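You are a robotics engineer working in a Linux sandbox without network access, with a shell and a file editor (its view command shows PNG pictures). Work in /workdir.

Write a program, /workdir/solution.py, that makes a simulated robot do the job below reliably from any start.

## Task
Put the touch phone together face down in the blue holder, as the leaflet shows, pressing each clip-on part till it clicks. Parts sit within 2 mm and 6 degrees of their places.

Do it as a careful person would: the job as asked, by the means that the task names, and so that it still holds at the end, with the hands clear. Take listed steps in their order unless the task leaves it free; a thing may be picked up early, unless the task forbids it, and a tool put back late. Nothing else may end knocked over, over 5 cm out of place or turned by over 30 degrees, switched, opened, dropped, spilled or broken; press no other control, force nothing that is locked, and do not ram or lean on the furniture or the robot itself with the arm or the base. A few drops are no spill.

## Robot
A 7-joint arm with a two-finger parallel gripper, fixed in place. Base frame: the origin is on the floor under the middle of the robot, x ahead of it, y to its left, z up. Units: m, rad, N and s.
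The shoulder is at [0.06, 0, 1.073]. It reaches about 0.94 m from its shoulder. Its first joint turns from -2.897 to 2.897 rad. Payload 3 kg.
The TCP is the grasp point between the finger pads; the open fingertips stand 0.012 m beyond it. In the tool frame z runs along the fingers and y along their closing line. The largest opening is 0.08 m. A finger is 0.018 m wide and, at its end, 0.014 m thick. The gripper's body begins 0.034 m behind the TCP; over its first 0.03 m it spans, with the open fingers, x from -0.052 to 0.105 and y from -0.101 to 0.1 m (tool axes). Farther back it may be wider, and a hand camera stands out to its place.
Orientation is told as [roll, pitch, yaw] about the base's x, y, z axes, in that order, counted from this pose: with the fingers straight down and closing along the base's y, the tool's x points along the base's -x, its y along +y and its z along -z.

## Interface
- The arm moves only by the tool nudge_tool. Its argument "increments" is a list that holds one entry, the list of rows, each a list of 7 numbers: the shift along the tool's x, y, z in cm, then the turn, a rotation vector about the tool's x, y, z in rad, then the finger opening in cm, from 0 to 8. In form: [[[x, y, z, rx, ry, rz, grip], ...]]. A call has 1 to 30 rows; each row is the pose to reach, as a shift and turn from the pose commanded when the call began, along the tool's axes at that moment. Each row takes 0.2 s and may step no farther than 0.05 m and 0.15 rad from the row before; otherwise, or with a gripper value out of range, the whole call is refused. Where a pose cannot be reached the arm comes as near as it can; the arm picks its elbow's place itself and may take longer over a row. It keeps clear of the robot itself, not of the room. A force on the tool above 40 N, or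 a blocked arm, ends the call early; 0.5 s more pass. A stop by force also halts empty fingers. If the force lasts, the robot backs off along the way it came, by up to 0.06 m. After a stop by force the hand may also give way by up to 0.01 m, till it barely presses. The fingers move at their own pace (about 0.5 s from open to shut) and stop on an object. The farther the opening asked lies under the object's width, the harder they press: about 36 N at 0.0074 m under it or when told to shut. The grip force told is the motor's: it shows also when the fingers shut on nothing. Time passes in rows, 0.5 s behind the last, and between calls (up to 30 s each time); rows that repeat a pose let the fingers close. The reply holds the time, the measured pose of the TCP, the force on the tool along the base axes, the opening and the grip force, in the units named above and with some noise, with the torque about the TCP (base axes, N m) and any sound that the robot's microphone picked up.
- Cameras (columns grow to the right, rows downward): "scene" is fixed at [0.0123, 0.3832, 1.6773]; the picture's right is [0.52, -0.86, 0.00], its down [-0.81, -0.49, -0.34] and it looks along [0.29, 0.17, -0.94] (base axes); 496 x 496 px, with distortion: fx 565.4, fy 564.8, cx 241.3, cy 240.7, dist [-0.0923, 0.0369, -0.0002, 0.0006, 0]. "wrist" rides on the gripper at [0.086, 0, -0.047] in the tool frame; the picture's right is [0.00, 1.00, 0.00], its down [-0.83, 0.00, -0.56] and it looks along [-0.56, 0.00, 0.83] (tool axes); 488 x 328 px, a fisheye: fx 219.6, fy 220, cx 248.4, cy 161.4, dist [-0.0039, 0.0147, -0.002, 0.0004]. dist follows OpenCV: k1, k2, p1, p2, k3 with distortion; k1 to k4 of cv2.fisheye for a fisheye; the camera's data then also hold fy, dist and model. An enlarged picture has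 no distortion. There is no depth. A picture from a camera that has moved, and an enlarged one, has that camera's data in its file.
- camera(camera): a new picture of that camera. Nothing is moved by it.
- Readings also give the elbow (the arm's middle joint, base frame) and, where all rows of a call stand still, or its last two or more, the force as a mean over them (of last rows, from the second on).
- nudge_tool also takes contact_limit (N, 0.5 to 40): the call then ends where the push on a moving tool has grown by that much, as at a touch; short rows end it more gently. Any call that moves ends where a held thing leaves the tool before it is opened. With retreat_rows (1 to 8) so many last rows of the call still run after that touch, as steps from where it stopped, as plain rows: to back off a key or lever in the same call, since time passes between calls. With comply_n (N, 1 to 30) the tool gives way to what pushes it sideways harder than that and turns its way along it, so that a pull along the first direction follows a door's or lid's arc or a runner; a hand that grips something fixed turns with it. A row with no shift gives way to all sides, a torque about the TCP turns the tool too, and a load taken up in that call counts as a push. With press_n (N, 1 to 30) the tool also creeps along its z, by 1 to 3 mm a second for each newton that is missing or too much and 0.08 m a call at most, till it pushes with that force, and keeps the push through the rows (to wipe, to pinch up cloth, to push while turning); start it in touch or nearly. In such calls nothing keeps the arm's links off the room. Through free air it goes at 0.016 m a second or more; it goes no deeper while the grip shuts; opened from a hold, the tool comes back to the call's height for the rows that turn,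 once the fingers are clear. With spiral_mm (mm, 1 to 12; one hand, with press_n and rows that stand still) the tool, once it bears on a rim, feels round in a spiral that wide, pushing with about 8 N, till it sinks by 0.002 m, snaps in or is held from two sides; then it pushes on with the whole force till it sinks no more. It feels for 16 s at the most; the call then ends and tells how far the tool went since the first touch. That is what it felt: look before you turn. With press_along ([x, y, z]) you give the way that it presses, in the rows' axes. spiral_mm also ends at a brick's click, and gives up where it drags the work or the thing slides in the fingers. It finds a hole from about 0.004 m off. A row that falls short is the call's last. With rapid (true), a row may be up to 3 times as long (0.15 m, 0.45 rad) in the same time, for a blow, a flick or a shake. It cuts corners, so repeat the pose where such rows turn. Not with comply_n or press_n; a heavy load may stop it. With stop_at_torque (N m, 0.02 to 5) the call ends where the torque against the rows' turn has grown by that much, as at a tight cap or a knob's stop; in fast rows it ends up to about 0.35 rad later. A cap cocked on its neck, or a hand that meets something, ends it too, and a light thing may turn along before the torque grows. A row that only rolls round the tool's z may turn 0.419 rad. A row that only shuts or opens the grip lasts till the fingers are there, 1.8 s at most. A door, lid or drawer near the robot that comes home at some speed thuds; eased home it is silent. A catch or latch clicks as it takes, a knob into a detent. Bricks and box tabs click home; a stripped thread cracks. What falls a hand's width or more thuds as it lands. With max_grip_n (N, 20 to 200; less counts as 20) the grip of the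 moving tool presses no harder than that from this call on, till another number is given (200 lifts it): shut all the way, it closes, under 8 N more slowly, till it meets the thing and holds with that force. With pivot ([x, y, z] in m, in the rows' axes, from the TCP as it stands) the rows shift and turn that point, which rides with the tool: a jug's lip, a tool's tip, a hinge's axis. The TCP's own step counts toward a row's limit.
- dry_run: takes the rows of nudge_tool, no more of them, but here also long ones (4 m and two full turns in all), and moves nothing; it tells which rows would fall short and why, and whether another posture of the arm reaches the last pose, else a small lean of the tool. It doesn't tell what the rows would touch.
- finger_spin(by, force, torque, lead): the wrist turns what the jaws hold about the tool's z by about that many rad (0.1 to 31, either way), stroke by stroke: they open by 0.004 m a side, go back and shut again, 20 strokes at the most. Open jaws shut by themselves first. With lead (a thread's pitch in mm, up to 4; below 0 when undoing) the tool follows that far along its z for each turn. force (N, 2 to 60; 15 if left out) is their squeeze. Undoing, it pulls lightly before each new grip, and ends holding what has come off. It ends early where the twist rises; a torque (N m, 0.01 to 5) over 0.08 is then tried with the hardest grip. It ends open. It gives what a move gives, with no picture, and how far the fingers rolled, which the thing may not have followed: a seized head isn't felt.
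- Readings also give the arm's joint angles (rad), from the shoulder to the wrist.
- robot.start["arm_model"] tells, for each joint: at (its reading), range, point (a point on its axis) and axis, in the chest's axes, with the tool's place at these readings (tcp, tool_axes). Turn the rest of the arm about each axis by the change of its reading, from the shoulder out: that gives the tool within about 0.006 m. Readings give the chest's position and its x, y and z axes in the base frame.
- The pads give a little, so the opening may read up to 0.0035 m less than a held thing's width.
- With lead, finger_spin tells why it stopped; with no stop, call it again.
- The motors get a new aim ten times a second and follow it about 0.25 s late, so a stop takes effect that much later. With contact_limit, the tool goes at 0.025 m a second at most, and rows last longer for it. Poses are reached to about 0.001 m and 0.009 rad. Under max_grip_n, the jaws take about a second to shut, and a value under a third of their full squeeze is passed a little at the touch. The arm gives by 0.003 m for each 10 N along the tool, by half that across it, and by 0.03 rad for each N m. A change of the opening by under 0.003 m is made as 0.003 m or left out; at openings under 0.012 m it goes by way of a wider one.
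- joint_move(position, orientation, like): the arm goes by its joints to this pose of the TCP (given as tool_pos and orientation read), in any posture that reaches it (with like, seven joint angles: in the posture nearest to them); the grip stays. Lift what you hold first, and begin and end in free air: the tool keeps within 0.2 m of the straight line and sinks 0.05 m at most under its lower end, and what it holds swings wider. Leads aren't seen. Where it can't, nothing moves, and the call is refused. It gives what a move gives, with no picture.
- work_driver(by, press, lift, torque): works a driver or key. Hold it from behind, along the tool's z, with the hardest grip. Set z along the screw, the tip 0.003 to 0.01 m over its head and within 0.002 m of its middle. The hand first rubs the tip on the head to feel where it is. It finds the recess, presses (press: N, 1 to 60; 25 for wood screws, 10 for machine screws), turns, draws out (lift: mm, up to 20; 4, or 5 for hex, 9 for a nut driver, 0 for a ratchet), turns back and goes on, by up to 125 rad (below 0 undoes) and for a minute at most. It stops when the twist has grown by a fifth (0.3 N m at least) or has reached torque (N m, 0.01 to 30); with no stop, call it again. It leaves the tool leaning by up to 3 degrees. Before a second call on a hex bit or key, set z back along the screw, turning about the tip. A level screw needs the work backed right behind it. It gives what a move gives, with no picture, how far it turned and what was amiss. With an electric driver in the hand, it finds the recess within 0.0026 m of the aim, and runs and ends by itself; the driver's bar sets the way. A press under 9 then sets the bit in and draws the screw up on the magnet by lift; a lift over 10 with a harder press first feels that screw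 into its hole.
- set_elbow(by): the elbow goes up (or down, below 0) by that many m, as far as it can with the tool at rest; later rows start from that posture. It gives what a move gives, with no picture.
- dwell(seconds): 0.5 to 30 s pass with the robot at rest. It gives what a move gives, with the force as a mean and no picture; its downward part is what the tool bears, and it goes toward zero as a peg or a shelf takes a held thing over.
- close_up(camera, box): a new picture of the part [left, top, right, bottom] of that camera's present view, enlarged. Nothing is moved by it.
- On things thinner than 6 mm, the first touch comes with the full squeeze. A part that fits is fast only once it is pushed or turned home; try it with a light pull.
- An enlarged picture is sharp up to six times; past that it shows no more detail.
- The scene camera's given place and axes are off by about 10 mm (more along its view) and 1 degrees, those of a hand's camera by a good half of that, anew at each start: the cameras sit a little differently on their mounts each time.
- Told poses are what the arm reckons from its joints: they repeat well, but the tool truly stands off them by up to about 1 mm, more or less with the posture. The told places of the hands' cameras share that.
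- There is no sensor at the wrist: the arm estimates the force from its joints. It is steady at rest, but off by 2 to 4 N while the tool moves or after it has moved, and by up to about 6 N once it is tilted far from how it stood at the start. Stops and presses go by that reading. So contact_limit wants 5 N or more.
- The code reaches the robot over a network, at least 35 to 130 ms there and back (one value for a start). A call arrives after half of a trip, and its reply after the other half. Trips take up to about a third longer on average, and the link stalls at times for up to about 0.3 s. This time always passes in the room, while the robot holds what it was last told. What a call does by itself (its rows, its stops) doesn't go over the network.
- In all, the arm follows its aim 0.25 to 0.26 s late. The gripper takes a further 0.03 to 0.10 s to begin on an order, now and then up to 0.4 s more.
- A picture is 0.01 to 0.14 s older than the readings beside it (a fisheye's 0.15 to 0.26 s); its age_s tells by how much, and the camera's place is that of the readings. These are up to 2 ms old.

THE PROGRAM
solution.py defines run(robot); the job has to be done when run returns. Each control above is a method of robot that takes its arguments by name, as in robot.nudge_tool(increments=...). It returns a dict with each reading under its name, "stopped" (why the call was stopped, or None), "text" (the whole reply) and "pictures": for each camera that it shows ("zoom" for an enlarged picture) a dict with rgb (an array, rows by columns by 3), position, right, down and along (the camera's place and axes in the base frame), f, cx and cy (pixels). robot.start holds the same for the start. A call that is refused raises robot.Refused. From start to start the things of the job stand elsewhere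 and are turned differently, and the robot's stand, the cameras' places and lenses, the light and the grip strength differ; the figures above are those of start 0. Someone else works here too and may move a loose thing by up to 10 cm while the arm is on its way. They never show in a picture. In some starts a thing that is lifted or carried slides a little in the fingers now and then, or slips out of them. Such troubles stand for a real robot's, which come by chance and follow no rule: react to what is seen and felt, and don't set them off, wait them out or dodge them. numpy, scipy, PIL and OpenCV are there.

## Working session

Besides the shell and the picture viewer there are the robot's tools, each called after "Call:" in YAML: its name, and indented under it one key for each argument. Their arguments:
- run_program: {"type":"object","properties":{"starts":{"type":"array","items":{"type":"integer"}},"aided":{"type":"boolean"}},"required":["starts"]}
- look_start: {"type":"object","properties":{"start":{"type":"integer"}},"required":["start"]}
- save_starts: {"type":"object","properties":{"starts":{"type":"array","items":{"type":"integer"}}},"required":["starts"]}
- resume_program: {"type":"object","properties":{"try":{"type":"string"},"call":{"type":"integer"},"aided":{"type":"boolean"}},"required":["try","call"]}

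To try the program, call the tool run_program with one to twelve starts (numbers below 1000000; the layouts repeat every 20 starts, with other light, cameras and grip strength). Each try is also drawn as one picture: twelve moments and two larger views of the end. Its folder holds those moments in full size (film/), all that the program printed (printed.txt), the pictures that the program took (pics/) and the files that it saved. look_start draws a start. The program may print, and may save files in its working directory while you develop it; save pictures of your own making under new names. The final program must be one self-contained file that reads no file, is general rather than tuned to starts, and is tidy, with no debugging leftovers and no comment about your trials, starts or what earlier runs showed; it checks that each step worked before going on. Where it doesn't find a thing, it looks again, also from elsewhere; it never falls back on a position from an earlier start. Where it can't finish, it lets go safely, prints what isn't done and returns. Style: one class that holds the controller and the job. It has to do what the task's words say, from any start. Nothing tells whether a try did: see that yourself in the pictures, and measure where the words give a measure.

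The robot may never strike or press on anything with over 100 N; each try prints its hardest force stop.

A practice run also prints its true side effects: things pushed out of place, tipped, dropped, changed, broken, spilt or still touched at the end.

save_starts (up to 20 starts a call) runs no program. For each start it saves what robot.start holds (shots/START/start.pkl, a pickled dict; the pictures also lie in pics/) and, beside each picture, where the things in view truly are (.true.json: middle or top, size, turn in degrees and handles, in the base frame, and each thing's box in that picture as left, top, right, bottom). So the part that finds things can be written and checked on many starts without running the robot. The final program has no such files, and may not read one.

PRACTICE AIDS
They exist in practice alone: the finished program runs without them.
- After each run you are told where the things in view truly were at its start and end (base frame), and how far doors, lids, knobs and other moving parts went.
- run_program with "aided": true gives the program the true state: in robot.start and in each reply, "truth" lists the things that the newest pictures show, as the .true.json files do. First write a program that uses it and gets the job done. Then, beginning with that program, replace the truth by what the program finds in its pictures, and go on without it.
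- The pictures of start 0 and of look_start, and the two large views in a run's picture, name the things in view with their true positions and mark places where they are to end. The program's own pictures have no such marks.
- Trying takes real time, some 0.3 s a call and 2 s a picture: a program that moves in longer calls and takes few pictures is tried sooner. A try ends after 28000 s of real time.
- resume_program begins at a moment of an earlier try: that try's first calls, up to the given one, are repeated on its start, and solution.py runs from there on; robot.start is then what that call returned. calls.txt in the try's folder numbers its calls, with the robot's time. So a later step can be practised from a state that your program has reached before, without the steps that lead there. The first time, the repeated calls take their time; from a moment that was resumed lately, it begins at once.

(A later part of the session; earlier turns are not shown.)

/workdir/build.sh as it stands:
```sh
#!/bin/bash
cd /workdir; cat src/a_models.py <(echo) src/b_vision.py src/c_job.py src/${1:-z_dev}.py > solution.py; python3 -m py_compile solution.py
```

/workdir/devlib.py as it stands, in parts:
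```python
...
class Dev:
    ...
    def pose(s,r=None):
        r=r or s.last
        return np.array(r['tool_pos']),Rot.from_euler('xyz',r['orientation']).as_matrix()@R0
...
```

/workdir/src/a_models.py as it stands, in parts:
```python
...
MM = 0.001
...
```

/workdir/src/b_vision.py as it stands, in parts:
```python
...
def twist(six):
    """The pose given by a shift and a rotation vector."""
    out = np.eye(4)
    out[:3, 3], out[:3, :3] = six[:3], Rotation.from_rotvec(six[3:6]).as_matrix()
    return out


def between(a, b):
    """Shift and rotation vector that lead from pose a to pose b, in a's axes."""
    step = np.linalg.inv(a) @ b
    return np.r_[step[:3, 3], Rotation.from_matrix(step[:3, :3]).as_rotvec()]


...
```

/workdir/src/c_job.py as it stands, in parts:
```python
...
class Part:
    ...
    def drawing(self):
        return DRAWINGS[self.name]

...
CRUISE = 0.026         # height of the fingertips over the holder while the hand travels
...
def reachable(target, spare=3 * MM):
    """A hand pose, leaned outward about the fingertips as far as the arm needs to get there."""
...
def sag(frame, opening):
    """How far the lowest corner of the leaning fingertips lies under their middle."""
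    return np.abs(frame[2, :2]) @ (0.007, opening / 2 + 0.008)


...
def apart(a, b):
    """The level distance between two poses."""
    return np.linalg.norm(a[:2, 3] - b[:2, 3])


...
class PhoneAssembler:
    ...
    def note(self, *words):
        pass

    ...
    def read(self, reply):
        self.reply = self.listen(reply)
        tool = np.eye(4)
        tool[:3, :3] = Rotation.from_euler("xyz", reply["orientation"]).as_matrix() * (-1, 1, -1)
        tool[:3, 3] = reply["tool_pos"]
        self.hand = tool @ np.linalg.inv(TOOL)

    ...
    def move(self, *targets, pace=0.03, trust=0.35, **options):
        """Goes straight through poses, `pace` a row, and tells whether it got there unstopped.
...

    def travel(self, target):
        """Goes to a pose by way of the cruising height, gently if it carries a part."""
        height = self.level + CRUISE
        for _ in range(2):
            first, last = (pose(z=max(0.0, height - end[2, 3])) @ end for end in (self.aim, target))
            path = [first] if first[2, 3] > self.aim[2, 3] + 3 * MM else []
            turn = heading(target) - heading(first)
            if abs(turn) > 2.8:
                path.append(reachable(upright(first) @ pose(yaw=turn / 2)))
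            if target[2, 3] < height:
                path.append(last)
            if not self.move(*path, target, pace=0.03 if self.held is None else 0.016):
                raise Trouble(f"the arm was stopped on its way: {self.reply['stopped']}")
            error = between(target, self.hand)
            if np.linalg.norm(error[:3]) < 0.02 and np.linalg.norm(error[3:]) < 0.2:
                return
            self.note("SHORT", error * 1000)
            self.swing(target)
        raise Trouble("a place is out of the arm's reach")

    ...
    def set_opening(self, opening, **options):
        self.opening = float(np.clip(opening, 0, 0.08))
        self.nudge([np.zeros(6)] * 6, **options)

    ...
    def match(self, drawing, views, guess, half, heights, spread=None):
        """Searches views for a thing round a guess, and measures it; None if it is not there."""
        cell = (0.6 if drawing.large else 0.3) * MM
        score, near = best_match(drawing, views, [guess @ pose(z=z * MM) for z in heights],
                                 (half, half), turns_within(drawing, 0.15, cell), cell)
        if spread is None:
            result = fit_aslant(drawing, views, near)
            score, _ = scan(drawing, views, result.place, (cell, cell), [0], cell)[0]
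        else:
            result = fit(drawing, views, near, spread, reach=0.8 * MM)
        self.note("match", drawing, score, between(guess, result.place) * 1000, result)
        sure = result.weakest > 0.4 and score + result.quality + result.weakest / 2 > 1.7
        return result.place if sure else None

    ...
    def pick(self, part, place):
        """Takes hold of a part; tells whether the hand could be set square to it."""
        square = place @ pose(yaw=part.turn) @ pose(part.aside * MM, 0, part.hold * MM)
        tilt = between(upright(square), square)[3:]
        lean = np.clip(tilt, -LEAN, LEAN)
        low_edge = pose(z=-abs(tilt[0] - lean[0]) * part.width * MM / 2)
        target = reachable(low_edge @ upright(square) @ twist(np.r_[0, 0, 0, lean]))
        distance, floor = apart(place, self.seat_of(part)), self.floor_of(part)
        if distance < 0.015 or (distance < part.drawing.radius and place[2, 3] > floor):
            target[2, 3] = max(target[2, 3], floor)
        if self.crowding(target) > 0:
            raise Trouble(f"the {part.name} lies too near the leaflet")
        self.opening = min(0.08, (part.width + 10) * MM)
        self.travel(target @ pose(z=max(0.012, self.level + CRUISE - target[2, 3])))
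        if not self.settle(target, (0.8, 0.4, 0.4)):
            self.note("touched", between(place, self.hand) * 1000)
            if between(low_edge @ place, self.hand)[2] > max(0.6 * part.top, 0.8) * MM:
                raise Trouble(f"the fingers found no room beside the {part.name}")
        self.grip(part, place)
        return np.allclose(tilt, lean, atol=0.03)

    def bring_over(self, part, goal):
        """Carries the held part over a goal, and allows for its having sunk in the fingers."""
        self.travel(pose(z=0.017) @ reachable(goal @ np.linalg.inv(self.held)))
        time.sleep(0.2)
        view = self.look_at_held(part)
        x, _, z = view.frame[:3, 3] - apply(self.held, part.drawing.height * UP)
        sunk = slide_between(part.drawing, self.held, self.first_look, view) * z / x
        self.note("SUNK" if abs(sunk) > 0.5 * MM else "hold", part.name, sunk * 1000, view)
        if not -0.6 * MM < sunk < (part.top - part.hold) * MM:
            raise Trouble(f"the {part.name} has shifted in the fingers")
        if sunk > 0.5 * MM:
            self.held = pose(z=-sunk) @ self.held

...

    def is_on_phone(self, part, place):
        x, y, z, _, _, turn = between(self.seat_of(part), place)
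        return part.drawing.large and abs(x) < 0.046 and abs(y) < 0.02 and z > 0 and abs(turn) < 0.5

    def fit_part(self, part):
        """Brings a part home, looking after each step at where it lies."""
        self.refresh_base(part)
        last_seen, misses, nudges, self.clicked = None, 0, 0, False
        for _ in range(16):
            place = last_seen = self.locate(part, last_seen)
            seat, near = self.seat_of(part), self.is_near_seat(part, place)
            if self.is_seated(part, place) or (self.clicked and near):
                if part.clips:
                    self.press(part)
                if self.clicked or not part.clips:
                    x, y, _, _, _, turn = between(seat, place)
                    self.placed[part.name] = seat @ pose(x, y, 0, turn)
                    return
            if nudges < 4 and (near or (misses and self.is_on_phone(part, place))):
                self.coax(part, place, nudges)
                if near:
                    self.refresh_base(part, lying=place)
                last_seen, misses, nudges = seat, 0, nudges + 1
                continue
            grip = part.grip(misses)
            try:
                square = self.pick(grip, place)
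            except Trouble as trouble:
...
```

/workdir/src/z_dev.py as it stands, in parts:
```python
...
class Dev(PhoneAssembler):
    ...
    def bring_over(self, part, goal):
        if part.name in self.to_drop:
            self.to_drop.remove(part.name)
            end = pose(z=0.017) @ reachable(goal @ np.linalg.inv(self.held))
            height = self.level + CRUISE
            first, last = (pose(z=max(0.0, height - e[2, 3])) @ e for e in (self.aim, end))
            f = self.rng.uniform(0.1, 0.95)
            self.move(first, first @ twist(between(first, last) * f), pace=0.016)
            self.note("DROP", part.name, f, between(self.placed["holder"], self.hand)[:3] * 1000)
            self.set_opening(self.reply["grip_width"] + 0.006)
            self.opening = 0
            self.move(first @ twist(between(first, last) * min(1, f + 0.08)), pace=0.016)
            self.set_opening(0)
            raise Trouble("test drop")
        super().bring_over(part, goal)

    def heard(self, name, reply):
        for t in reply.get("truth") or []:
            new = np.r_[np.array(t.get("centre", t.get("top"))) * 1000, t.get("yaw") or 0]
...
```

View /workdir/pics/o.png

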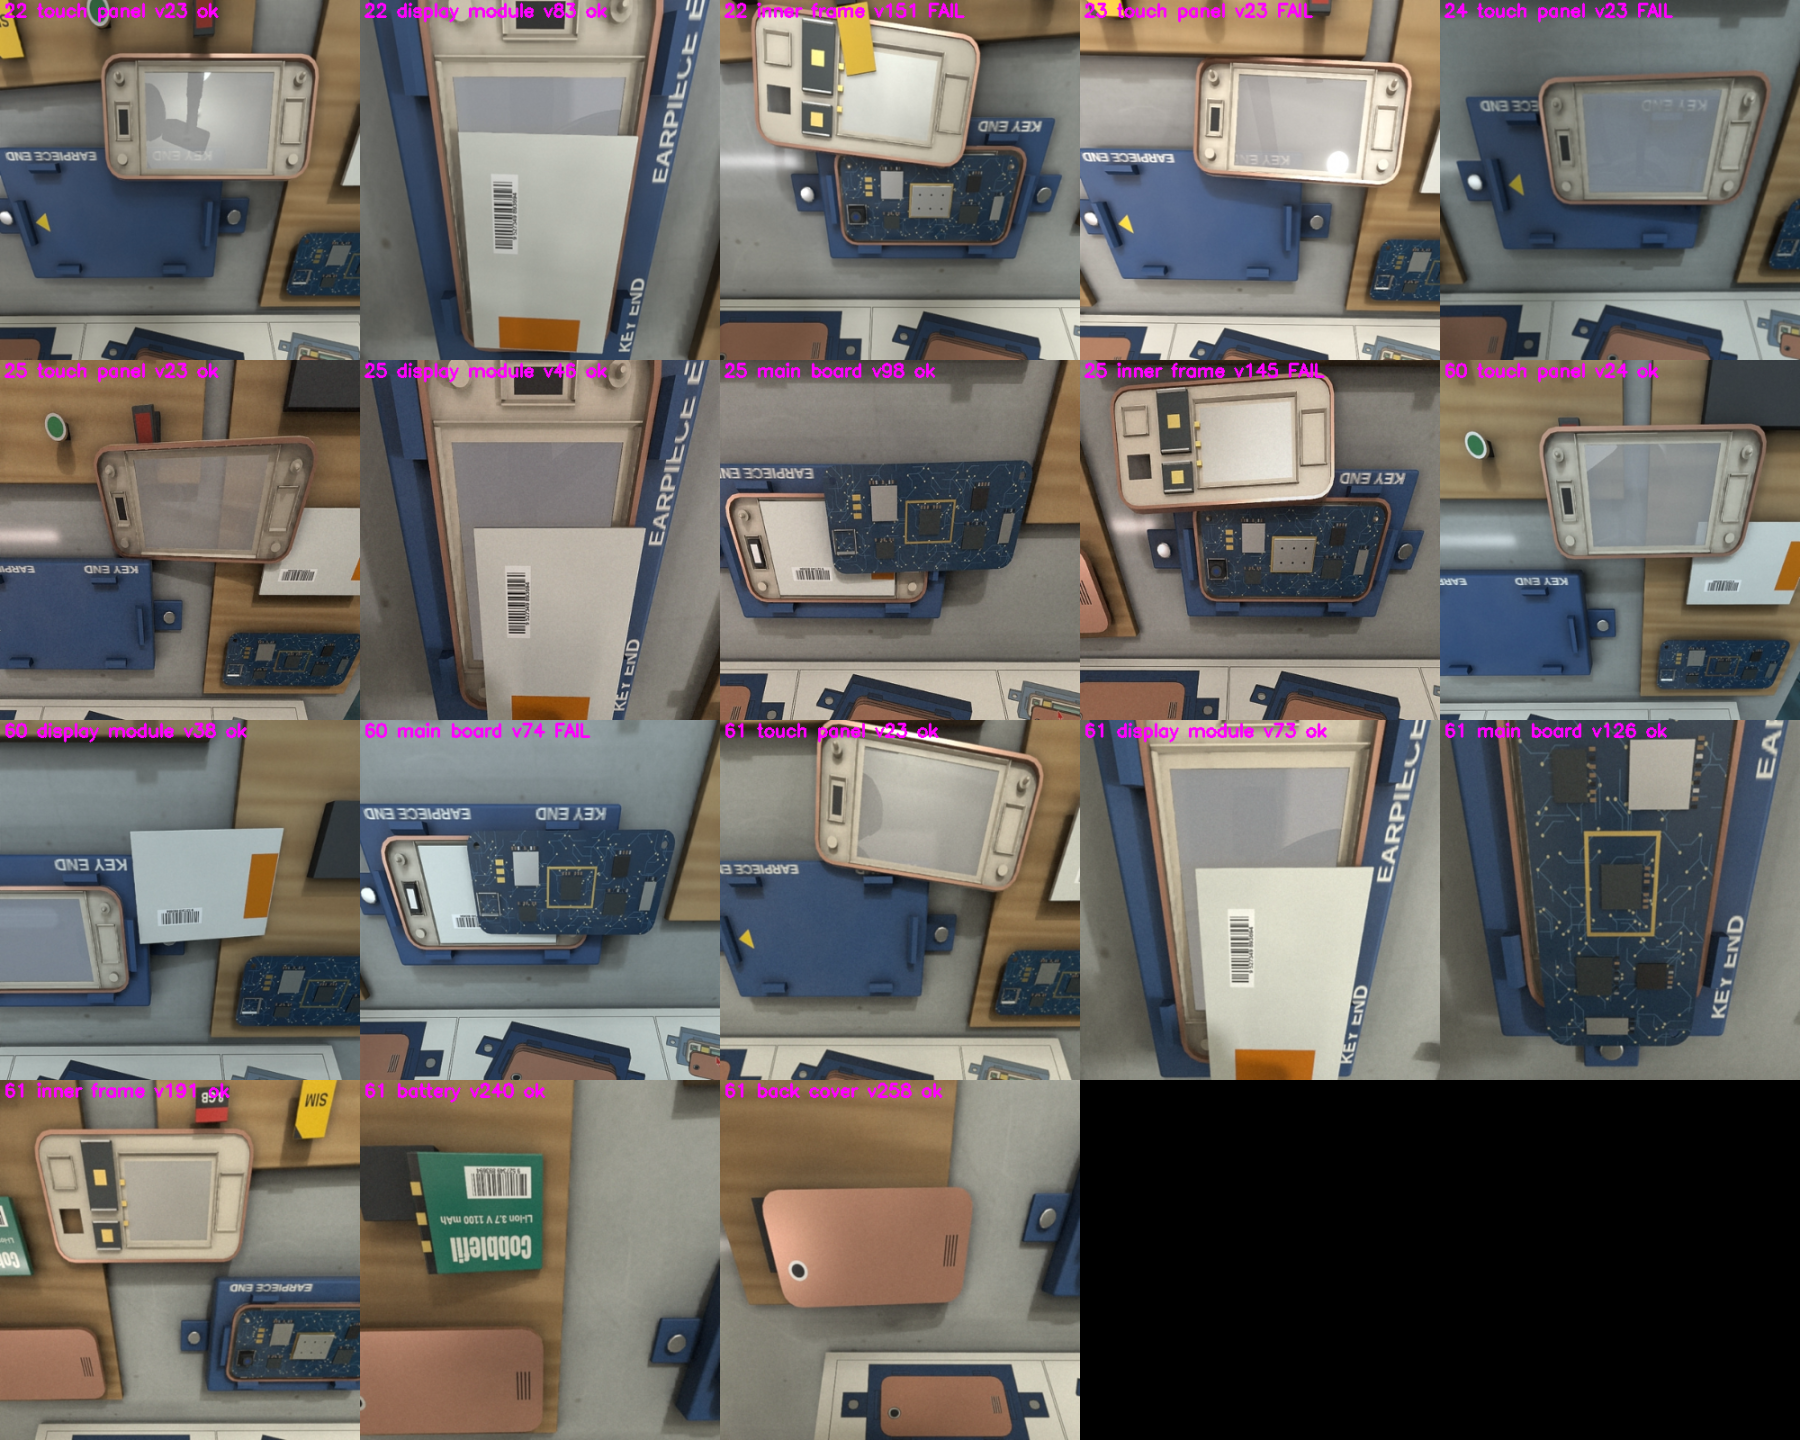

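```bash
cd /workdir && python3 - <<'E'
p='src/c_job.py'; s=open(p).read()
def rep(a,b):
    global s
    assert s.count(a)==1,a
    s=s.replace(a,b)
rep('''    def travel(self, target):
''','''    def travel(self, target, *via):
''')
rep('''            path = [first] if first[2, 3] > self.aim[2, 3] + 3 * MM else []
''','''            path = [first, *via] if first[2, 3] > self.aim[2, 3] + 3 * MM else [*via]
''')
rep('''        """Carries the held part over a goal, and allows for its having sunk in the fingers."""
        self.travel(pose(z=0.017) @ reachable(goal @ np.linalg.inv(self.held)))
''','''        """Carries the held part over a goal, and allows for its having sunk in the fingers.

        From the side trays it comes in along the holder's length, not over the small parts.
        """
        x = between(self.placed["holder"], self.hand)[0]
        via = [reachable(self.placed["holder"] @ pose(0.7 * x, 0, CRUISE))] if abs(x) > 0.14 else []
        self.travel(pose(z=0.017) @ reachable(goal @ np.linalg.inv(self.held)), *via)
''')
rep('''            target[2, 3] = max(target[2, 3], floor)
''','''            target[2, 3] = max(target[2, 3], floor + sag(target, part.width * MM))
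''')
rep('''        sure = result.weakest > 0.4 and score + result.quality + result.weakest / 2 > 1.7
''','''        needed = 1.55 if drawing.large and spread is None else 1.7
        sure = result.weakest > 0.4 and score + result.quality + result.weakest / 2 > needed
''')
rep(s[s.index('    def is_on_phone'):s.index('    def fit_part')],'')
rep('''            if nudges < 4 and (near or (misses and self.is_on_phone(part, place))):
''','''            stuck = misses >= 4 and apart(seat, place) < 1.5 * part.drawing.radius
            if nudges < 4 and (near or stuck):
''')
rep("for _ in range(16):\n            place = last_seen","for _ in range(20):\n            place = last_seen")
open(p,'w').write(s)
E
grep -n "end = pose" src/c_job.py; grep -B3 -A2 "passed its limit" runs/036_start61/out.txt | grep -v drift | cut -c1-140
```

```text
709:        end = pose(*way) @ down @ pose(yaw=wrap(yaw_of(seat) - yaw_of(place)))
c259 match display module 0.88 [-10.16   2.15   3.13  -3.25  75.22 -50.13] q=0.88 w=0.85 fit#29 v86
c259 seated display module [-10.16   2.15   3.13  -3.25  75.22 -50.13] 5.98
c261 settle [ 0.01 -0.33  0.18  0.    2.   -1.35]
c262 REPLY ['stopped in row 20: the force on the tool passed its limit at']
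c262 COAXED display module [ -6.83   1.87   0.68   3.03   1.95 -33.7 ] [0.1, -0.6, -0.3]
```

```bash
cd /workdir && python3 - <<'E'
p='src/z_dev.py'; s=open(p).read()
a=s[s.index("            f = self.rng.uniform(0.1, 0.95)"):s.index("            self.set_opening(0)\n            raise")]
b='''            f = self.rng.uniform(0.1, 0.95)
            x = between(self.placed["holder"], self.hand)[0]
            via = [reachable(self.placed["holder"] @ pose(0.7 * x, 0, CRUISE))] if abs(x) > 0.14 else []
            way = [first, *via, last]
            fine = [a @ twist(between(a, b) * t) for a, b in zip(way, way[1:]) for t in np.arange(0, 1, 0.004 / apart(a, b))]
            k = int(f * len(fine))
            self.move(first, fine[k], pace=0.016)
            self.note("DROP", part.name, f, between(self.placed["holder"], self.hand)[:3] * 1000)
            self.set_opening(self.reply["grip_width"] + 0.006)
            self.opening = 0
            self.move(fine[min(k + 4, len(fine) - 1)], pace=0.016)
'''
open(p,'w').write(s.replace(a,b))
E
./build.sh; cp src/c_job.py src/c_job_v10.bak
```

```text
(no output)
```

Call:
run_program:
  starts: [27,28,29,30,31,35]
  aided: true

```text
start 27: the program ran to its end; ended at 1031 s after 452 calls; force stops 0; side effects: none; picture: runs/037_start27/film.png
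truly, at the start (base frame, m): touch panel middle [0.005, 0.715, 0.76], turned -45.0 degrees; white display module middle [0.064, 0.774, 0.757], turned -45.0 degrees; earpiece middle [0.111, 0.652, 0.757], turned -51.0 degrees; home button middle [0.141, 0.615, 0.757], turned -51.0 degrees; main board middle [0.121, 0.83, 0.757], turned -45.0 degrees; ringer middle [0.145, 0.68, 0.758], turned -51.0 degrees; coin motor middle [0.175, 0.643, 0.758], turned -51.0 degrees; shield can middle [0.171, 0.578, 0.757], turned -51.0 degrees; square camera middle [0.202, 0.541, 0.76], turned -51.0 degrees; inner frame middle [0.291, 0.447, 0.759], turned -42.0 degrees; yellow sim card middle [0.205, 0.606, 0.756], turned -51.0 degrees; memory card middle [0.236, 0.568, 0.756], turned -51.0 degrees; teal battery middle [0.347, 0.51, 0.758], turned -42.0 degrees; rose gold cover middle [0.402, 0.571, 0.759], turned -42.0 degrees
truly, at the end (base frame, m): touch panel middle [0.245, 0.697, 0.762], turned -45.0 degrees; white display module middle [0.245, 0.697, 0.761], turned -45.0 degrees; earpiece middle [0.278, 0.665, 0.761], turned -45.0 degrees; home button middle [0.212, 0.73, 0.761], turned -45.0 degrees; main board middle [0.202, 0.837, 0.741], turned -46.0 degrees; ringer middle [0.145, 0.68, 0.758], turned -51.0 degrees; coin motor middle [0.175, 0.643, 0.758], turned -51.0 degrees; shield can middle [0.171, 0.578, 0.757], turned -51.0 degrees; square camera middle [0.201, 0.541, 0.76], turned -51.0 degrees; inner frame middle [0.291, 0.447, 0.759], turned -42.0 degrees; yellow sim card middle [0.205, 0.606, 0.756], turned -51.0 degrees; memory card middle [0.236, 0.568, 0.756], turned -51.0 degrees; teal battery middle [0.347, 0.51, 0.758], turned -42.0 degrees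; rose gold cover middle [0.402, 0.571, 0.759], turned -42.0 degrees; small parts rest middle [0.173, 0.61, 0.748], turned -51.0 degrees; panel rest middle [0.053, 0.78, 0.748], turned -48.0 degrees
 be brought home")
<run_path>.Trouble: the main board could not be brought home

start 28: the program ran to its end; ended at 818 s after 395 calls; force stops 0; side effects: none; picture: runs/037_start28/film.png
truly, at the start (base frame, m): touch panel middle [0.132, 0.695, 0.76], turned -45.0 degrees; white display module middle [0.192, 0.754, 0.757], turned -45.0 degrees; earpiece middle [0.207, 0.607, 0.757], turned -49.0 degrees; home button middle [0.238, 0.57, 0.757], turned -49.0 degrees; main board middle [0.248, 0.811, 0.757], turned -45.0 degrees; ringer middle [0.24, 0.635, 0.758], turned -49.0 degrees; coin motor middle [0.271, 0.599, 0.758], turned -49.0 degrees; shield can middle [0.269, 0.534, 0.757], turned -49.0 degrees; square camera middle [0.3, 0.497, 0.76], turned -49.0 degrees; inner frame middle [0.402, 0.401, 0.759], turned -46.0 degrees; yellow sim card middle [0.302, 0.563, 0.756], turned -49.0 degrees; memory card middle [0.334, 0.526, 0.756], turned -49.0 degrees; teal battery middle [0.462, 0.459, 0.758], turned -46.0 degrees; rose gold cover middle [0.521, 0.517, 0.759], turned -46.0 degrees; green charging lead middle [0.56, 0.298, 0.742]; red charging lead middle [0.638, 0.221, 0.742]
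truly, at the end (base frame, m): touch panel middle [0.351, 0.662, 0.762], turned -45.0 degrees; white display module middle [0.352, 0.662, 0.761], turned -45.0 degrees; earpiece middle [0.383, 0.629, 0.761], turned -44.0 degrees; home button middle [0.318, 0.694, 0.761], turned -44.0 degrees; main board middle [0.302, 0.805, 0.754], turned -45.0 degrees; ringer middle [0.24, 0.635, 0.758], turned -49.0 degrees; coin motor middle [0.271, 0.599, 0.758], turned -49.0 degrees; shield can middle [0.269, 0.534, 0.757], turned -49.0 degrees; square camera middle [0.3, 0.497, 0.76], turned -49.0 degrees; inner frame middle [0.402, 0.401, 0.759], turned -46.0 degrees; yellow sim card middle [0.302, 0.563, 0.756], turned -49.0 degrees; memory card middle [0.334, 0.526, 0.756], turned -49.0 degrees; teal battery middle [0.462, 0.459, 0.758], turned -46.0 degrees; rose gold cover middle [0.521, 0.517, 0.759], turned -46.0 degrees; small parts rest middle [0.27, 0.566, 0.748], turned -49.0 degrees; panel rest middle [0.191, 0.754, 0.748], turned -45.0 degrees
he {part.name} was not found")
<run_path>.Trouble: the main board was not found

start 29: the program ran to its end; ended at 1398 s after 588 calls; force stops 0; side effects: none; picture: runs/037_start29/film.png
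truly, at the start (base frame, m): touch panel middle [0.097, 0.73, 0.76], turned -45.0 degrees; white display module middle [0.156, 0.79, 0.757], turned -45.0 degrees; earpiece middle [0.157, 0.609, 0.757], turned -44.0 degrees; home button middle [0.192, 0.576, 0.757], turned -44.0 degrees; main board middle [0.213, 0.846, 0.757], turned -45.0 degrees; ringer middle [0.187, 0.641, 0.758], turned -44.0 degrees; coin motor middle [0.222, 0.607, 0.758], turned -44.0 degrees; shield can middle [0.226, 0.542, 0.757], turned -44.0 degrees; square camera middle [0.261, 0.509, 0.76], turned -44.0 degrees; inner frame middle [0.367, 0.46, 0.759], turned -45.0 degrees; yellow sim card middle [0.257, 0.574, 0.756], turned -44.0 degrees; memory card middle [0.291, 0.541, 0.756], turned -44.0 degrees; teal battery middle [0.426, 0.52, 0.758], turned -45.0 degrees; rose gold cover middle [0.484, 0.578, 0.759], turned -45.0 degrees; small parts rest middle [0.224, 0.575, 0.748], turned -44.0 degrees; frame rest middle [0.426, 0.52, 0.75], turned -45.0 degrees
truly, at the end (base frame, m): touch panel middle [0.316, 0.697, 0.762], turned -45.0 degrees; white display module middle [0.316, 0.697, 0.761], turned -45.0 degrees; earpiece middle [0.349, 0.665, 0.761], turned -45.0 degrees; home button middle [0.283, 0.729, 0.761], turned -45.0 degrees; main board middle [0.255, 0.856, 0.758], turned -45.0 degrees; ringer middle [0.187, 0.641, 0.758], turned -44.0 degrees; coin motor middle [0.222, 0.607, 0.758], turned -44.0 degrees; shield can middle [0.226, 0.542, 0.757], turned -44.0 degrees; square camera middle [0.261, 0.509, 0.76], turned -44.0 degrees; inner frame middle [0.367, 0.46, 0.759], turned -45.0 degrees; yellow sim card middle [0.257, 0.574, 0.756], turned -44.0 degrees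; memory card middle [0.291, 0.541, 0.756], turned -44.0 degrees; teal battery middle [0.426, 0.52, 0.758], turned -45.0 degrees; rose gold cover middle [0.484, 0.578, 0.759], turned -45.0 degrees; small parts rest middle [0.224, 0.575, 0.748], turned -44.0 degrees; panel rest middle [0.156, 0.795, 0.748], turned -45.0 degrees
 be brought home")
<run_path>.Trouble: the main board could not be brought home

start 30: the program ran to its end; ended at 2823 s after 1354 calls; force stops 1, the hardest at 40 N; side effects: none; picture: runs/037_start30/film.png
truly, at the start (base frame, m): touch panel middle [0.062, 0.695, 0.76], turned -45.0 degrees; white display module middle [0.121, 0.754, 0.757], turned -45.0 degrees; earpiece middle [0.146, 0.595, 0.757], turned -48.0 degrees; home button middle [0.178, 0.559, 0.757], turned -48.0 degrees; main board middle [0.177, 0.811, 0.757], turned -45.0 degrees; ringer middle [0.179, 0.625, 0.758], turned -48.0 degrees; coin motor middle [0.211, 0.589, 0.758], turned -48.0 degrees; shield can middle [0.21, 0.524, 0.757], turned -48.0 degrees; square camera middle [0.242, 0.488, 0.76], turned -48.0 degrees; inner frame middle [0.329, 0.413, 0.759], turned -49.0 degrees; yellow sim card middle [0.243, 0.553, 0.756], turned -48.0 degrees; memory card middle [0.275, 0.518, 0.756], turned -48.0 degrees; teal battery middle [0.392, 0.469, 0.758], turned -49.0 degrees; rose gold cover middle [0.454, 0.523, 0.759], turned -49.0 degrees; small parts rest middle [0.21, 0.556, 0.748], turned -48.0 degrees; panel rest middle [0.121, 0.754, 0.748], turned -45.0 degrees
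truly, at the end (base frame, m): touch panel middle [0.28, 0.662, 0.762], turned -45.0 degrees; white display module middle [0.171, 0.757, 0.754], turned -49.0 degrees; main board middle [0.279, 0.662, 0.764], turned -45.0 degrees; ringer middle [0.178, 0.625, 0.758], turned -48.0 degrees; coin motor middle [0.21, 0.589, 0.758], turned -48.0 degrees; shield can middle [0.278, 0.664, 0.765], turned -45.0 degrees; square camera middle [0.316, 0.637, 0.767], turned -45.0 degrees; inner frame middle [0.348, 0.454, 0.757], turned -44.0 degrees; yellow sim card middle [0.243, 0.553, 0.756], turned -48.0 degrees; memory card middle [0.275, 0.518, 0.756], turned -48.0 degrees; teal battery middle [0.394, 0.47, 0.758], turned -49.0 degrees; rose gold cover middle [0.455, 0.524, 0.759], turned -49.0 degrees; small parts rest middle [0.21, 0.557, 0.748], turned -48.0 degrees; panel rest middle [0.121, 0.754, 0.748], turned -45.0 degrees; frame rest middle [0.393, 0.47, 0.75], turned -49.0 degrees; leaflet middle [0.409, 0.79, 0.873], turned -45.0 degrees
be brought home")
<run_path>.Trouble: the inner frame could not be brought home

start 31: the program ran to its end; ended at 1668 s after 857 calls; force stops 0; side effects: none; picture: runs/037_start31/film.png
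truly, at the start (base frame, m): touch panel middle [0.168, 0.73, 0.76], turned -45.0 degrees; white display module middle [0.227, 0.79, 0.757], turned -45.0 degrees; earpiece middle [0.221, 0.616, 0.757], turned -45.0 degrees; home button middle [0.255, 0.582, 0.757], turned -45.0 degrees; main board middle [0.284, 0.846, 0.757], turned -45.0 degrees; ringer middle [0.252, 0.647, 0.758], turned -45.0 degrees; shield can middle [0.289, 0.548, 0.757], turned -45.0 degrees; square camera middle [0.323, 0.514, 0.76], turned -45.0 degrees; inner frame middle [0.43, 0.45, 0.759], turned -50.0 degrees; yellow sim card middle [0.32, 0.579, 0.756], turned -45.0 degrees; memory card middle [0.354, 0.545, 0.756], turned -45.0 degrees; teal battery middle [0.495, 0.504, 0.758], turned -50.0 degrees; rose gold cover middle [0.558, 0.556, 0.759], turned -50.0 degrees; small parts rest middle [0.287, 0.58, 0.748], turned -45.0 degrees
truly, at the end (base frame, m): touch panel middle [0.386, 0.697, 0.762], turned -45.0 degrees; white display module middle [0.29, 0.803, 0.756], turned -43.0 degrees; earpiece middle [0.397, 0.685, 0.761], turned -45.0 degrees; home button middle [0.374, 0.708, 0.763], turned 175.0 degrees; main board middle [0.285, 0.855, 0.757], turned -43.0 degrees; ringer middle [0.252, 0.647, 0.758], turned -45.0 degrees; coin motor middle [0.286, 0.613, 0.758], turned -45.0 degrees; shield can middle [0.289, 0.548, 0.757], turned -45.0 degrees; square camera middle [0.323, 0.514, 0.76], turned -45.0 degrees; inner frame middle [0.43, 0.45, 0.759], turned -50.0 degrees; yellow sim card middle [0.32, 0.579, 0.756], turned -45.0 degrees; memory card middle [0.354, 0.546, 0.756], turned -45.0 degrees; teal battery middle [0.495, 0.504, 0.758], turned -50.0 degrees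; rose gold cover middle [0.558, 0.556, 0.759], turned -50.0 degrees; small parts rest middle [0.287, 0.581, 0.748], turned -45.0 degrees; panel rest middle [0.23, 0.799, 0.748], turned -45.0 degrees
he {part.name} was not found")
<run_path>.Trouble: the main board was not found

start 35: the program ran to its end; ended at 1709 s after 872 calls; force stops 0; side effects: none; picture: runs/037_start35/film.png
truly, at the start (base frame, m): touch panel middle [0.168, 0.589, 0.76], turned -45.0 degrees; white display module middle [0.227, 0.648, 0.757], turned -45.0 degrees; earpiece middle [0.227, 0.471, 0.757], turned -41.0 degrees; home button middle [0.263, 0.44, 0.757], turned -41.0 degrees; main board middle [0.284, 0.705, 0.757], turned -45.0 degrees; ringer middle [0.256, 0.505, 0.758], turned -41.0 degrees; coin motor middle [0.292, 0.473, 0.758], turned -41.0 degrees; shield can middle [0.3, 0.409, 0.757], turned -41.0 degrees; square camera middle [0.336, 0.377, 0.76], turned -41.0 degrees; inner frame middle [0.449, 0.299, 0.759], turned -41.0 degrees; yellow sim card middle [0.328, 0.442, 0.756], turned -41.0 degrees; memory card middle [0.365, 0.411, 0.756], turned -41.0 degrees; teal battery middle [0.504, 0.363, 0.758], turned -41.0 degrees; rose gold cover middle [0.558, 0.425, 0.759], turned -41.0 degrees
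truly, at the end (base frame, m): touch panel middle [0.386, 0.556, 0.762], turned -45.0 degrees; inner frame middle [0.386, 0.556, 0.766], turned -45.0 degrees; rose gold cover middle [0.386, 0.556, 0.771], turned -45.0 degrees; small parts rest middle [0.295, 0.441, 0.748], turned -41.0 degrees; panel rest middle [0.227, 0.649, 0.748], turned -45.0 degrees; frame rest middle [0.504, 0.363, 0.75], turned -41.0 degrees; leaflet middle [0.521, 0.682, 0.873], turned -45.0 degrees; green wide plug middle [0.64, 0.274, 0.744], turned -45.0 degrees; green charging lead middle [0.595, 0.192, 0.742]
```

```bash
cd /workdir && ls && wc -l src/*.py && cat src/z_dev.py && for d in runs/037_start*; do echo $d; awk '/=====/{p=$3" "$4} /DROP|FAILED|DONE/{print substr($0,1,100)}' $d/out.txt; done
```

```text
__pycache__
ba0.py
build.sh
c7.npy
camlib.py
d16.npy
devlib.py
ev.sh
job.py
kin.py
lg.py
meas.py
mont.py
pics
runs
shots
solution.py
src
st.py
start0
state_26_195.pkl
t10.py
t11.py
t12.py
t13.py
t14.py
t15.py
t16.py
t17.py
t18.py
t19.py
t2.py
t20.py
t21.py
t22.py
t23.py
t24.py
t25.py
t26.py
t27.py
t28.py
t29.py
t3.py
t30.py
t31.py
t32.py
t33.py
t34.py
t35.py
t36.py
t37.py
t4.py
t5.py
t6.py
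t7.py
t8.py
t9.py
t_fit.py
t_hold0.py
viz.py
  192 src/a_models.py
  305 src/b_vision.py
  812 src/c_job.py
   81 src/x_feel.py
   26 src/x_probe.py
  118 src/x_rel.py
   38 src/x_rel_tail.py
   15 src/x_servo.py
   80 src/z_base.py
  137 src/z_dev.py
 1804 total
import pickle, time, traceback
np.set_printoptions(suppress=True, precision=2, linewidth=200)


RESUME = None
LAST = None
DROP = 0.8


class Spy:
    def __init__(self, robot, job):
        self.robot, self.job, self.start, self.Refused, self.calls = robot, job, robot.start, robot.Refused, 0
        if "wrist" not in (self.start.get("pictures") or {}):
            self.start = dict(robot.dwell(seconds=0.5), pictures=robot.camera(camera="wrist")["pictures"])

    def __getattr__(self, name):
        def call(**kw):
            self.calls += 1
            reply = getattr(self.robot, name)(**kw)
            if name != "close_up":
                rows = kw.get("increments", [[[]]])[0]
                print("c%d" % self.calls, name, len(rows), np.round(rows[-1], 3), {k: v for k, v in kw.items() if k != "increments"},
                      "STOP=", reply.get("stopped"), "|", " | ".join(l for l in reply["text"].split("\n") if not l.startswith(("chest", "elbow", "truth")))[:900], file=self.job.replies, flush=True)
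            self.job.heard(name, reply)
            return reply
        return call


class Dev(PhoneAssembler):
    def __init__(self, robot):
        self.out, self.replies = open("out.txt", "w"), open("replies.txt", "w")
        self.log, self.fits, self.truth, self.current = [], [], {}, None
        super().__init__(Spy(robot, self))
        self.heard("start", robot.start)
        self.rng = np.random.default_rng(int(self.fisheye["rgb"].sum()))
        self.to_drop = [p.name for p in PARTS if self.rng.random() < DROP and p.drawing.large] if not RESUME else []

    def bring_over(self, part, goal):
        if part.name in self.to_drop:
            self.to_drop.remove(part.name)
            end = pose(z=0.017) @ reachable(goal @ np.linalg.inv(self.held))
            height = self.level + CRUISE
            first, last = (pose(z=max(0.0, height - e[2, 3])) @ e for e in (self.aim, end))
            f = self.rng.uniform(0.1, 0.95)
            x = between(self.placed["holder"], self.hand)[0]
            via = [reachable(self.placed["holder"] @ pose(0.7 * x, 0, CRUISE))] if abs(x) > 0.14 else []
            way = [first, *via, last]
            fine = [a @ twist(between(a, b) * t) for a, b in zip(way, way[1:]) for t in np.arange(0, 1, 0.004 / apart(a, b))]
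            k = int(f * len(fine))
            self.move(first, fine[k], pace=0.016)
            self.note("DROP", part.name, f, between(self.placed["holder"], self.hand)[:3] * 1000)
            self.set_opening(self.reply["grip_width"] + 0.006)
            self.opening = 0
            self.move(fine[min(k + 4, len(fine) - 1)], pace=0.016)
            self.set_opening(0)
            raise Trouble("test drop")
        super().bring_over(part, goal)

    def heard(self, name, reply):
        for t in reply.get("truth") or []:
            new = np.r_[np.array(t.get("centre", t.get("top"))) * 1000, t.get("yaw") or 0]
            old = self.truth.get(t["name"])
            if old is not None and np.abs(new - old).max() > 2.5 and not (self.current and self.current in t["name"]):
                self.note("MOVED", t["name"], old, new)
            if old is None or np.abs(new - old).max() > 2.5:
                self.truth[t["name"]] = new
            if self.current and self.current in t["name"] and "rest" not in t["name"] and getattr(self, "held", None) is not None and name == "close_up":
                self.note("truth-in-hand", apply(np.linalg.inv(self.hand), new[:3] / 1000) * 1000)
        if name == "nudge_tool":
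            extra = [line[:60] for line in reply["text"].split("\n") if line.startswith("heard") or (
                line.startswith("stopped") and "as much as was asked" not in line)]
            if extra:
                self.note("REPLY", extra)

    def fit_part(self, part):
        self.current = {"back cover": "cover"}.get(part.name, part.name)
        self.note("=====", part.name)
        keep = "aim unsure opening fisheye mount sightings correction level placed stands pulled".split()
        pickle.dump({k: getattr(self, k) for k in keep}, open("state_%d.pkl" % self.robot.calls, "wb"))
        try:
            super().fit_part(part)
        except Trouble as trouble:
            if not DROP or part.name in ("touch panel", "main board", "inner frame"):
                raise
            self.note("FAILED", trouble)
            self.let_go()

    def close_up(self, spot, radius):
        view = super().close_up(spot, radius)
        view.number = len(self.log)
        self.log.append(dict(view.lens, hand=self.hand, opening=self.reply["grip_width"], call=self.robot.calls,
                             rgb=cv2.imencode(".jpg", view.lens["rgb"], [cv2.IMWRITE_JPEG_QUALITY, 96,
                                              cv2.IMWRITE_JPEG_SAMPLING_FACTOR, cv2.IMWRITE_JPEG_SAMPLING_FACTOR_444])[1]))
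        return view

    def note(self, *words):
        out = []
        words = [next(k for k, v in DRAWINGS.items() if v.inside is w.inside) if isinstance(w, Drawing) else "v%d" % w.number if isinstance(w, View) else w for w in words]
        for w in words:
            if isinstance(w, Fit):
                numbers = [e.view.number for e in w.found]
                self.fits.append((words[0], words[1] if isinstance(words[1], str) else "holder", w.place, numbers))
                w = "q=%.2f w=%.2f fit#%d v%d" % (w.quality, w.weakest, len(self.fits) - 1, numbers[0])
            elif isinstance(w, str) and "tool_pos" in w:
                w = "F%s" % self.reply["ft_force"]
            elif isinstance(w, (float, np.floating)):
                w = "%.4f" % w if abs(w) < 0.1 or words[0] == "level" else "%.2f" % w
            out.append(str(w))
        print("c%d" % self.robot.calls, *out, file=self.out, flush=True)


def run(robot):
    job = Dev(robot)
    try:
        if RESUME:
            job.__dict__.update(pickle.load(open(RESUME[0], "rb")))
            if len(RESUME) > 3:
                job.aim, job.unsure = job.hand, True
                job.set_opening(0.08)
                job.refresh_base = lambda *a, **k: job.__dict__.pop("refresh_base")
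            for part in PARTS[RESUME[1]:RESUME[2]]:
                job.fit_part(part)
            job.tidy_up()
        else:
            if LAST:
                del PARTS[LAST:]
            job.assemble()
            job.tidy_up()
        job.note("DONE")
    except Exception:
        job.note("FAILED", traceback.format_exc()[-400:].replace("\n", " | "))
        print(traceback.format_exc()[-80:])
            job.tidy_up()
    job.out.close()
    pickle.dump(dict(views=job.log, fits=job.fits, correction=job.correction, placed=job.placed),
                open("log.pkl", "wb"))
runs/037_start27
c89 DROP display module 0.23 [-152.79  -34.82   25.63]
c226 DROP main board 0.41 [-128.03    0.01   26.13]
c424 FAILED     job.assemble() |     ~~~~~~~~~~~~^^ |   File "solution.py", line 1293, in assemble |
runs/037_start28
c57 DROP touch panel 0.94 [-17.02  -0.29  26.42]
c99 DROP display module 0.51 [-95.83   0.21  26.72]
c234 DROP main board 0.26 [-135.51   -4.89   26.02]
c383 FAILED ^^^^^^ |   File "solution.py", line 1391, in fit_part |     super().fit_part(part) |    
runs/037_start29
c55 DROP touch panel 0.92 [-21.12   0.47  25.23]
c115 DROP display module 0.89 [-19.84  -0.73  26.43]
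c355 DROP main board 0.22 [-150.44  -31.1    26.23]
c576 FAILED     job.assemble() |     ~~~~~~~~~~~~^^ |   File "solution.py", line 1293, in assemble |
runs/037_start30
c59 DROP touch panel 0.72 [-75.91  -0.13  25.85]
c106 DROP display module 0.22 [-144.65  -17.66   26.05]
c291 FAILED the display module could not be brought home
c565 FAILED the home button could not be brought home
c956 FAILED the earpiece could not be brought home
c995 DROP main board 0.22 [-141.1    -4.97   25.95]
c1124 DROP inner frame 0.14 [ 194.12 -104.52   26.15]
c1342 FAILED    job.assemble() |     ~~~~~~~~~~~~^^ |   File "solution.py", line 1293, in assemble |
runs/037_start31
c98 DROP display module 0.28 [-143.46  -27.2    25.87]
c275 FAILED the display module could not be brought home
c399 FAILED the home button was not found
c796 FAILED the earpiece could not be brought home
c845 FAILED ^^^^^^ |   File "solution.py", line 1391, in fit_part |     super().fit_part(part) |    
runs/037_start35
c56 DROP touch panel 0.85 [-40.49  -0.06  26.62]
c236 DROP display module 0.79 [-39.9   -0.04  26.12]
c406 DROP main board 0.40 [-108.55   -0.07   26.22]
c681 DROP battery 0.29 [163.83  -7.4   26.12]
c819 DROP back cover 0.41 [132.11  -0.43  26.02]
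c872 DONE
```

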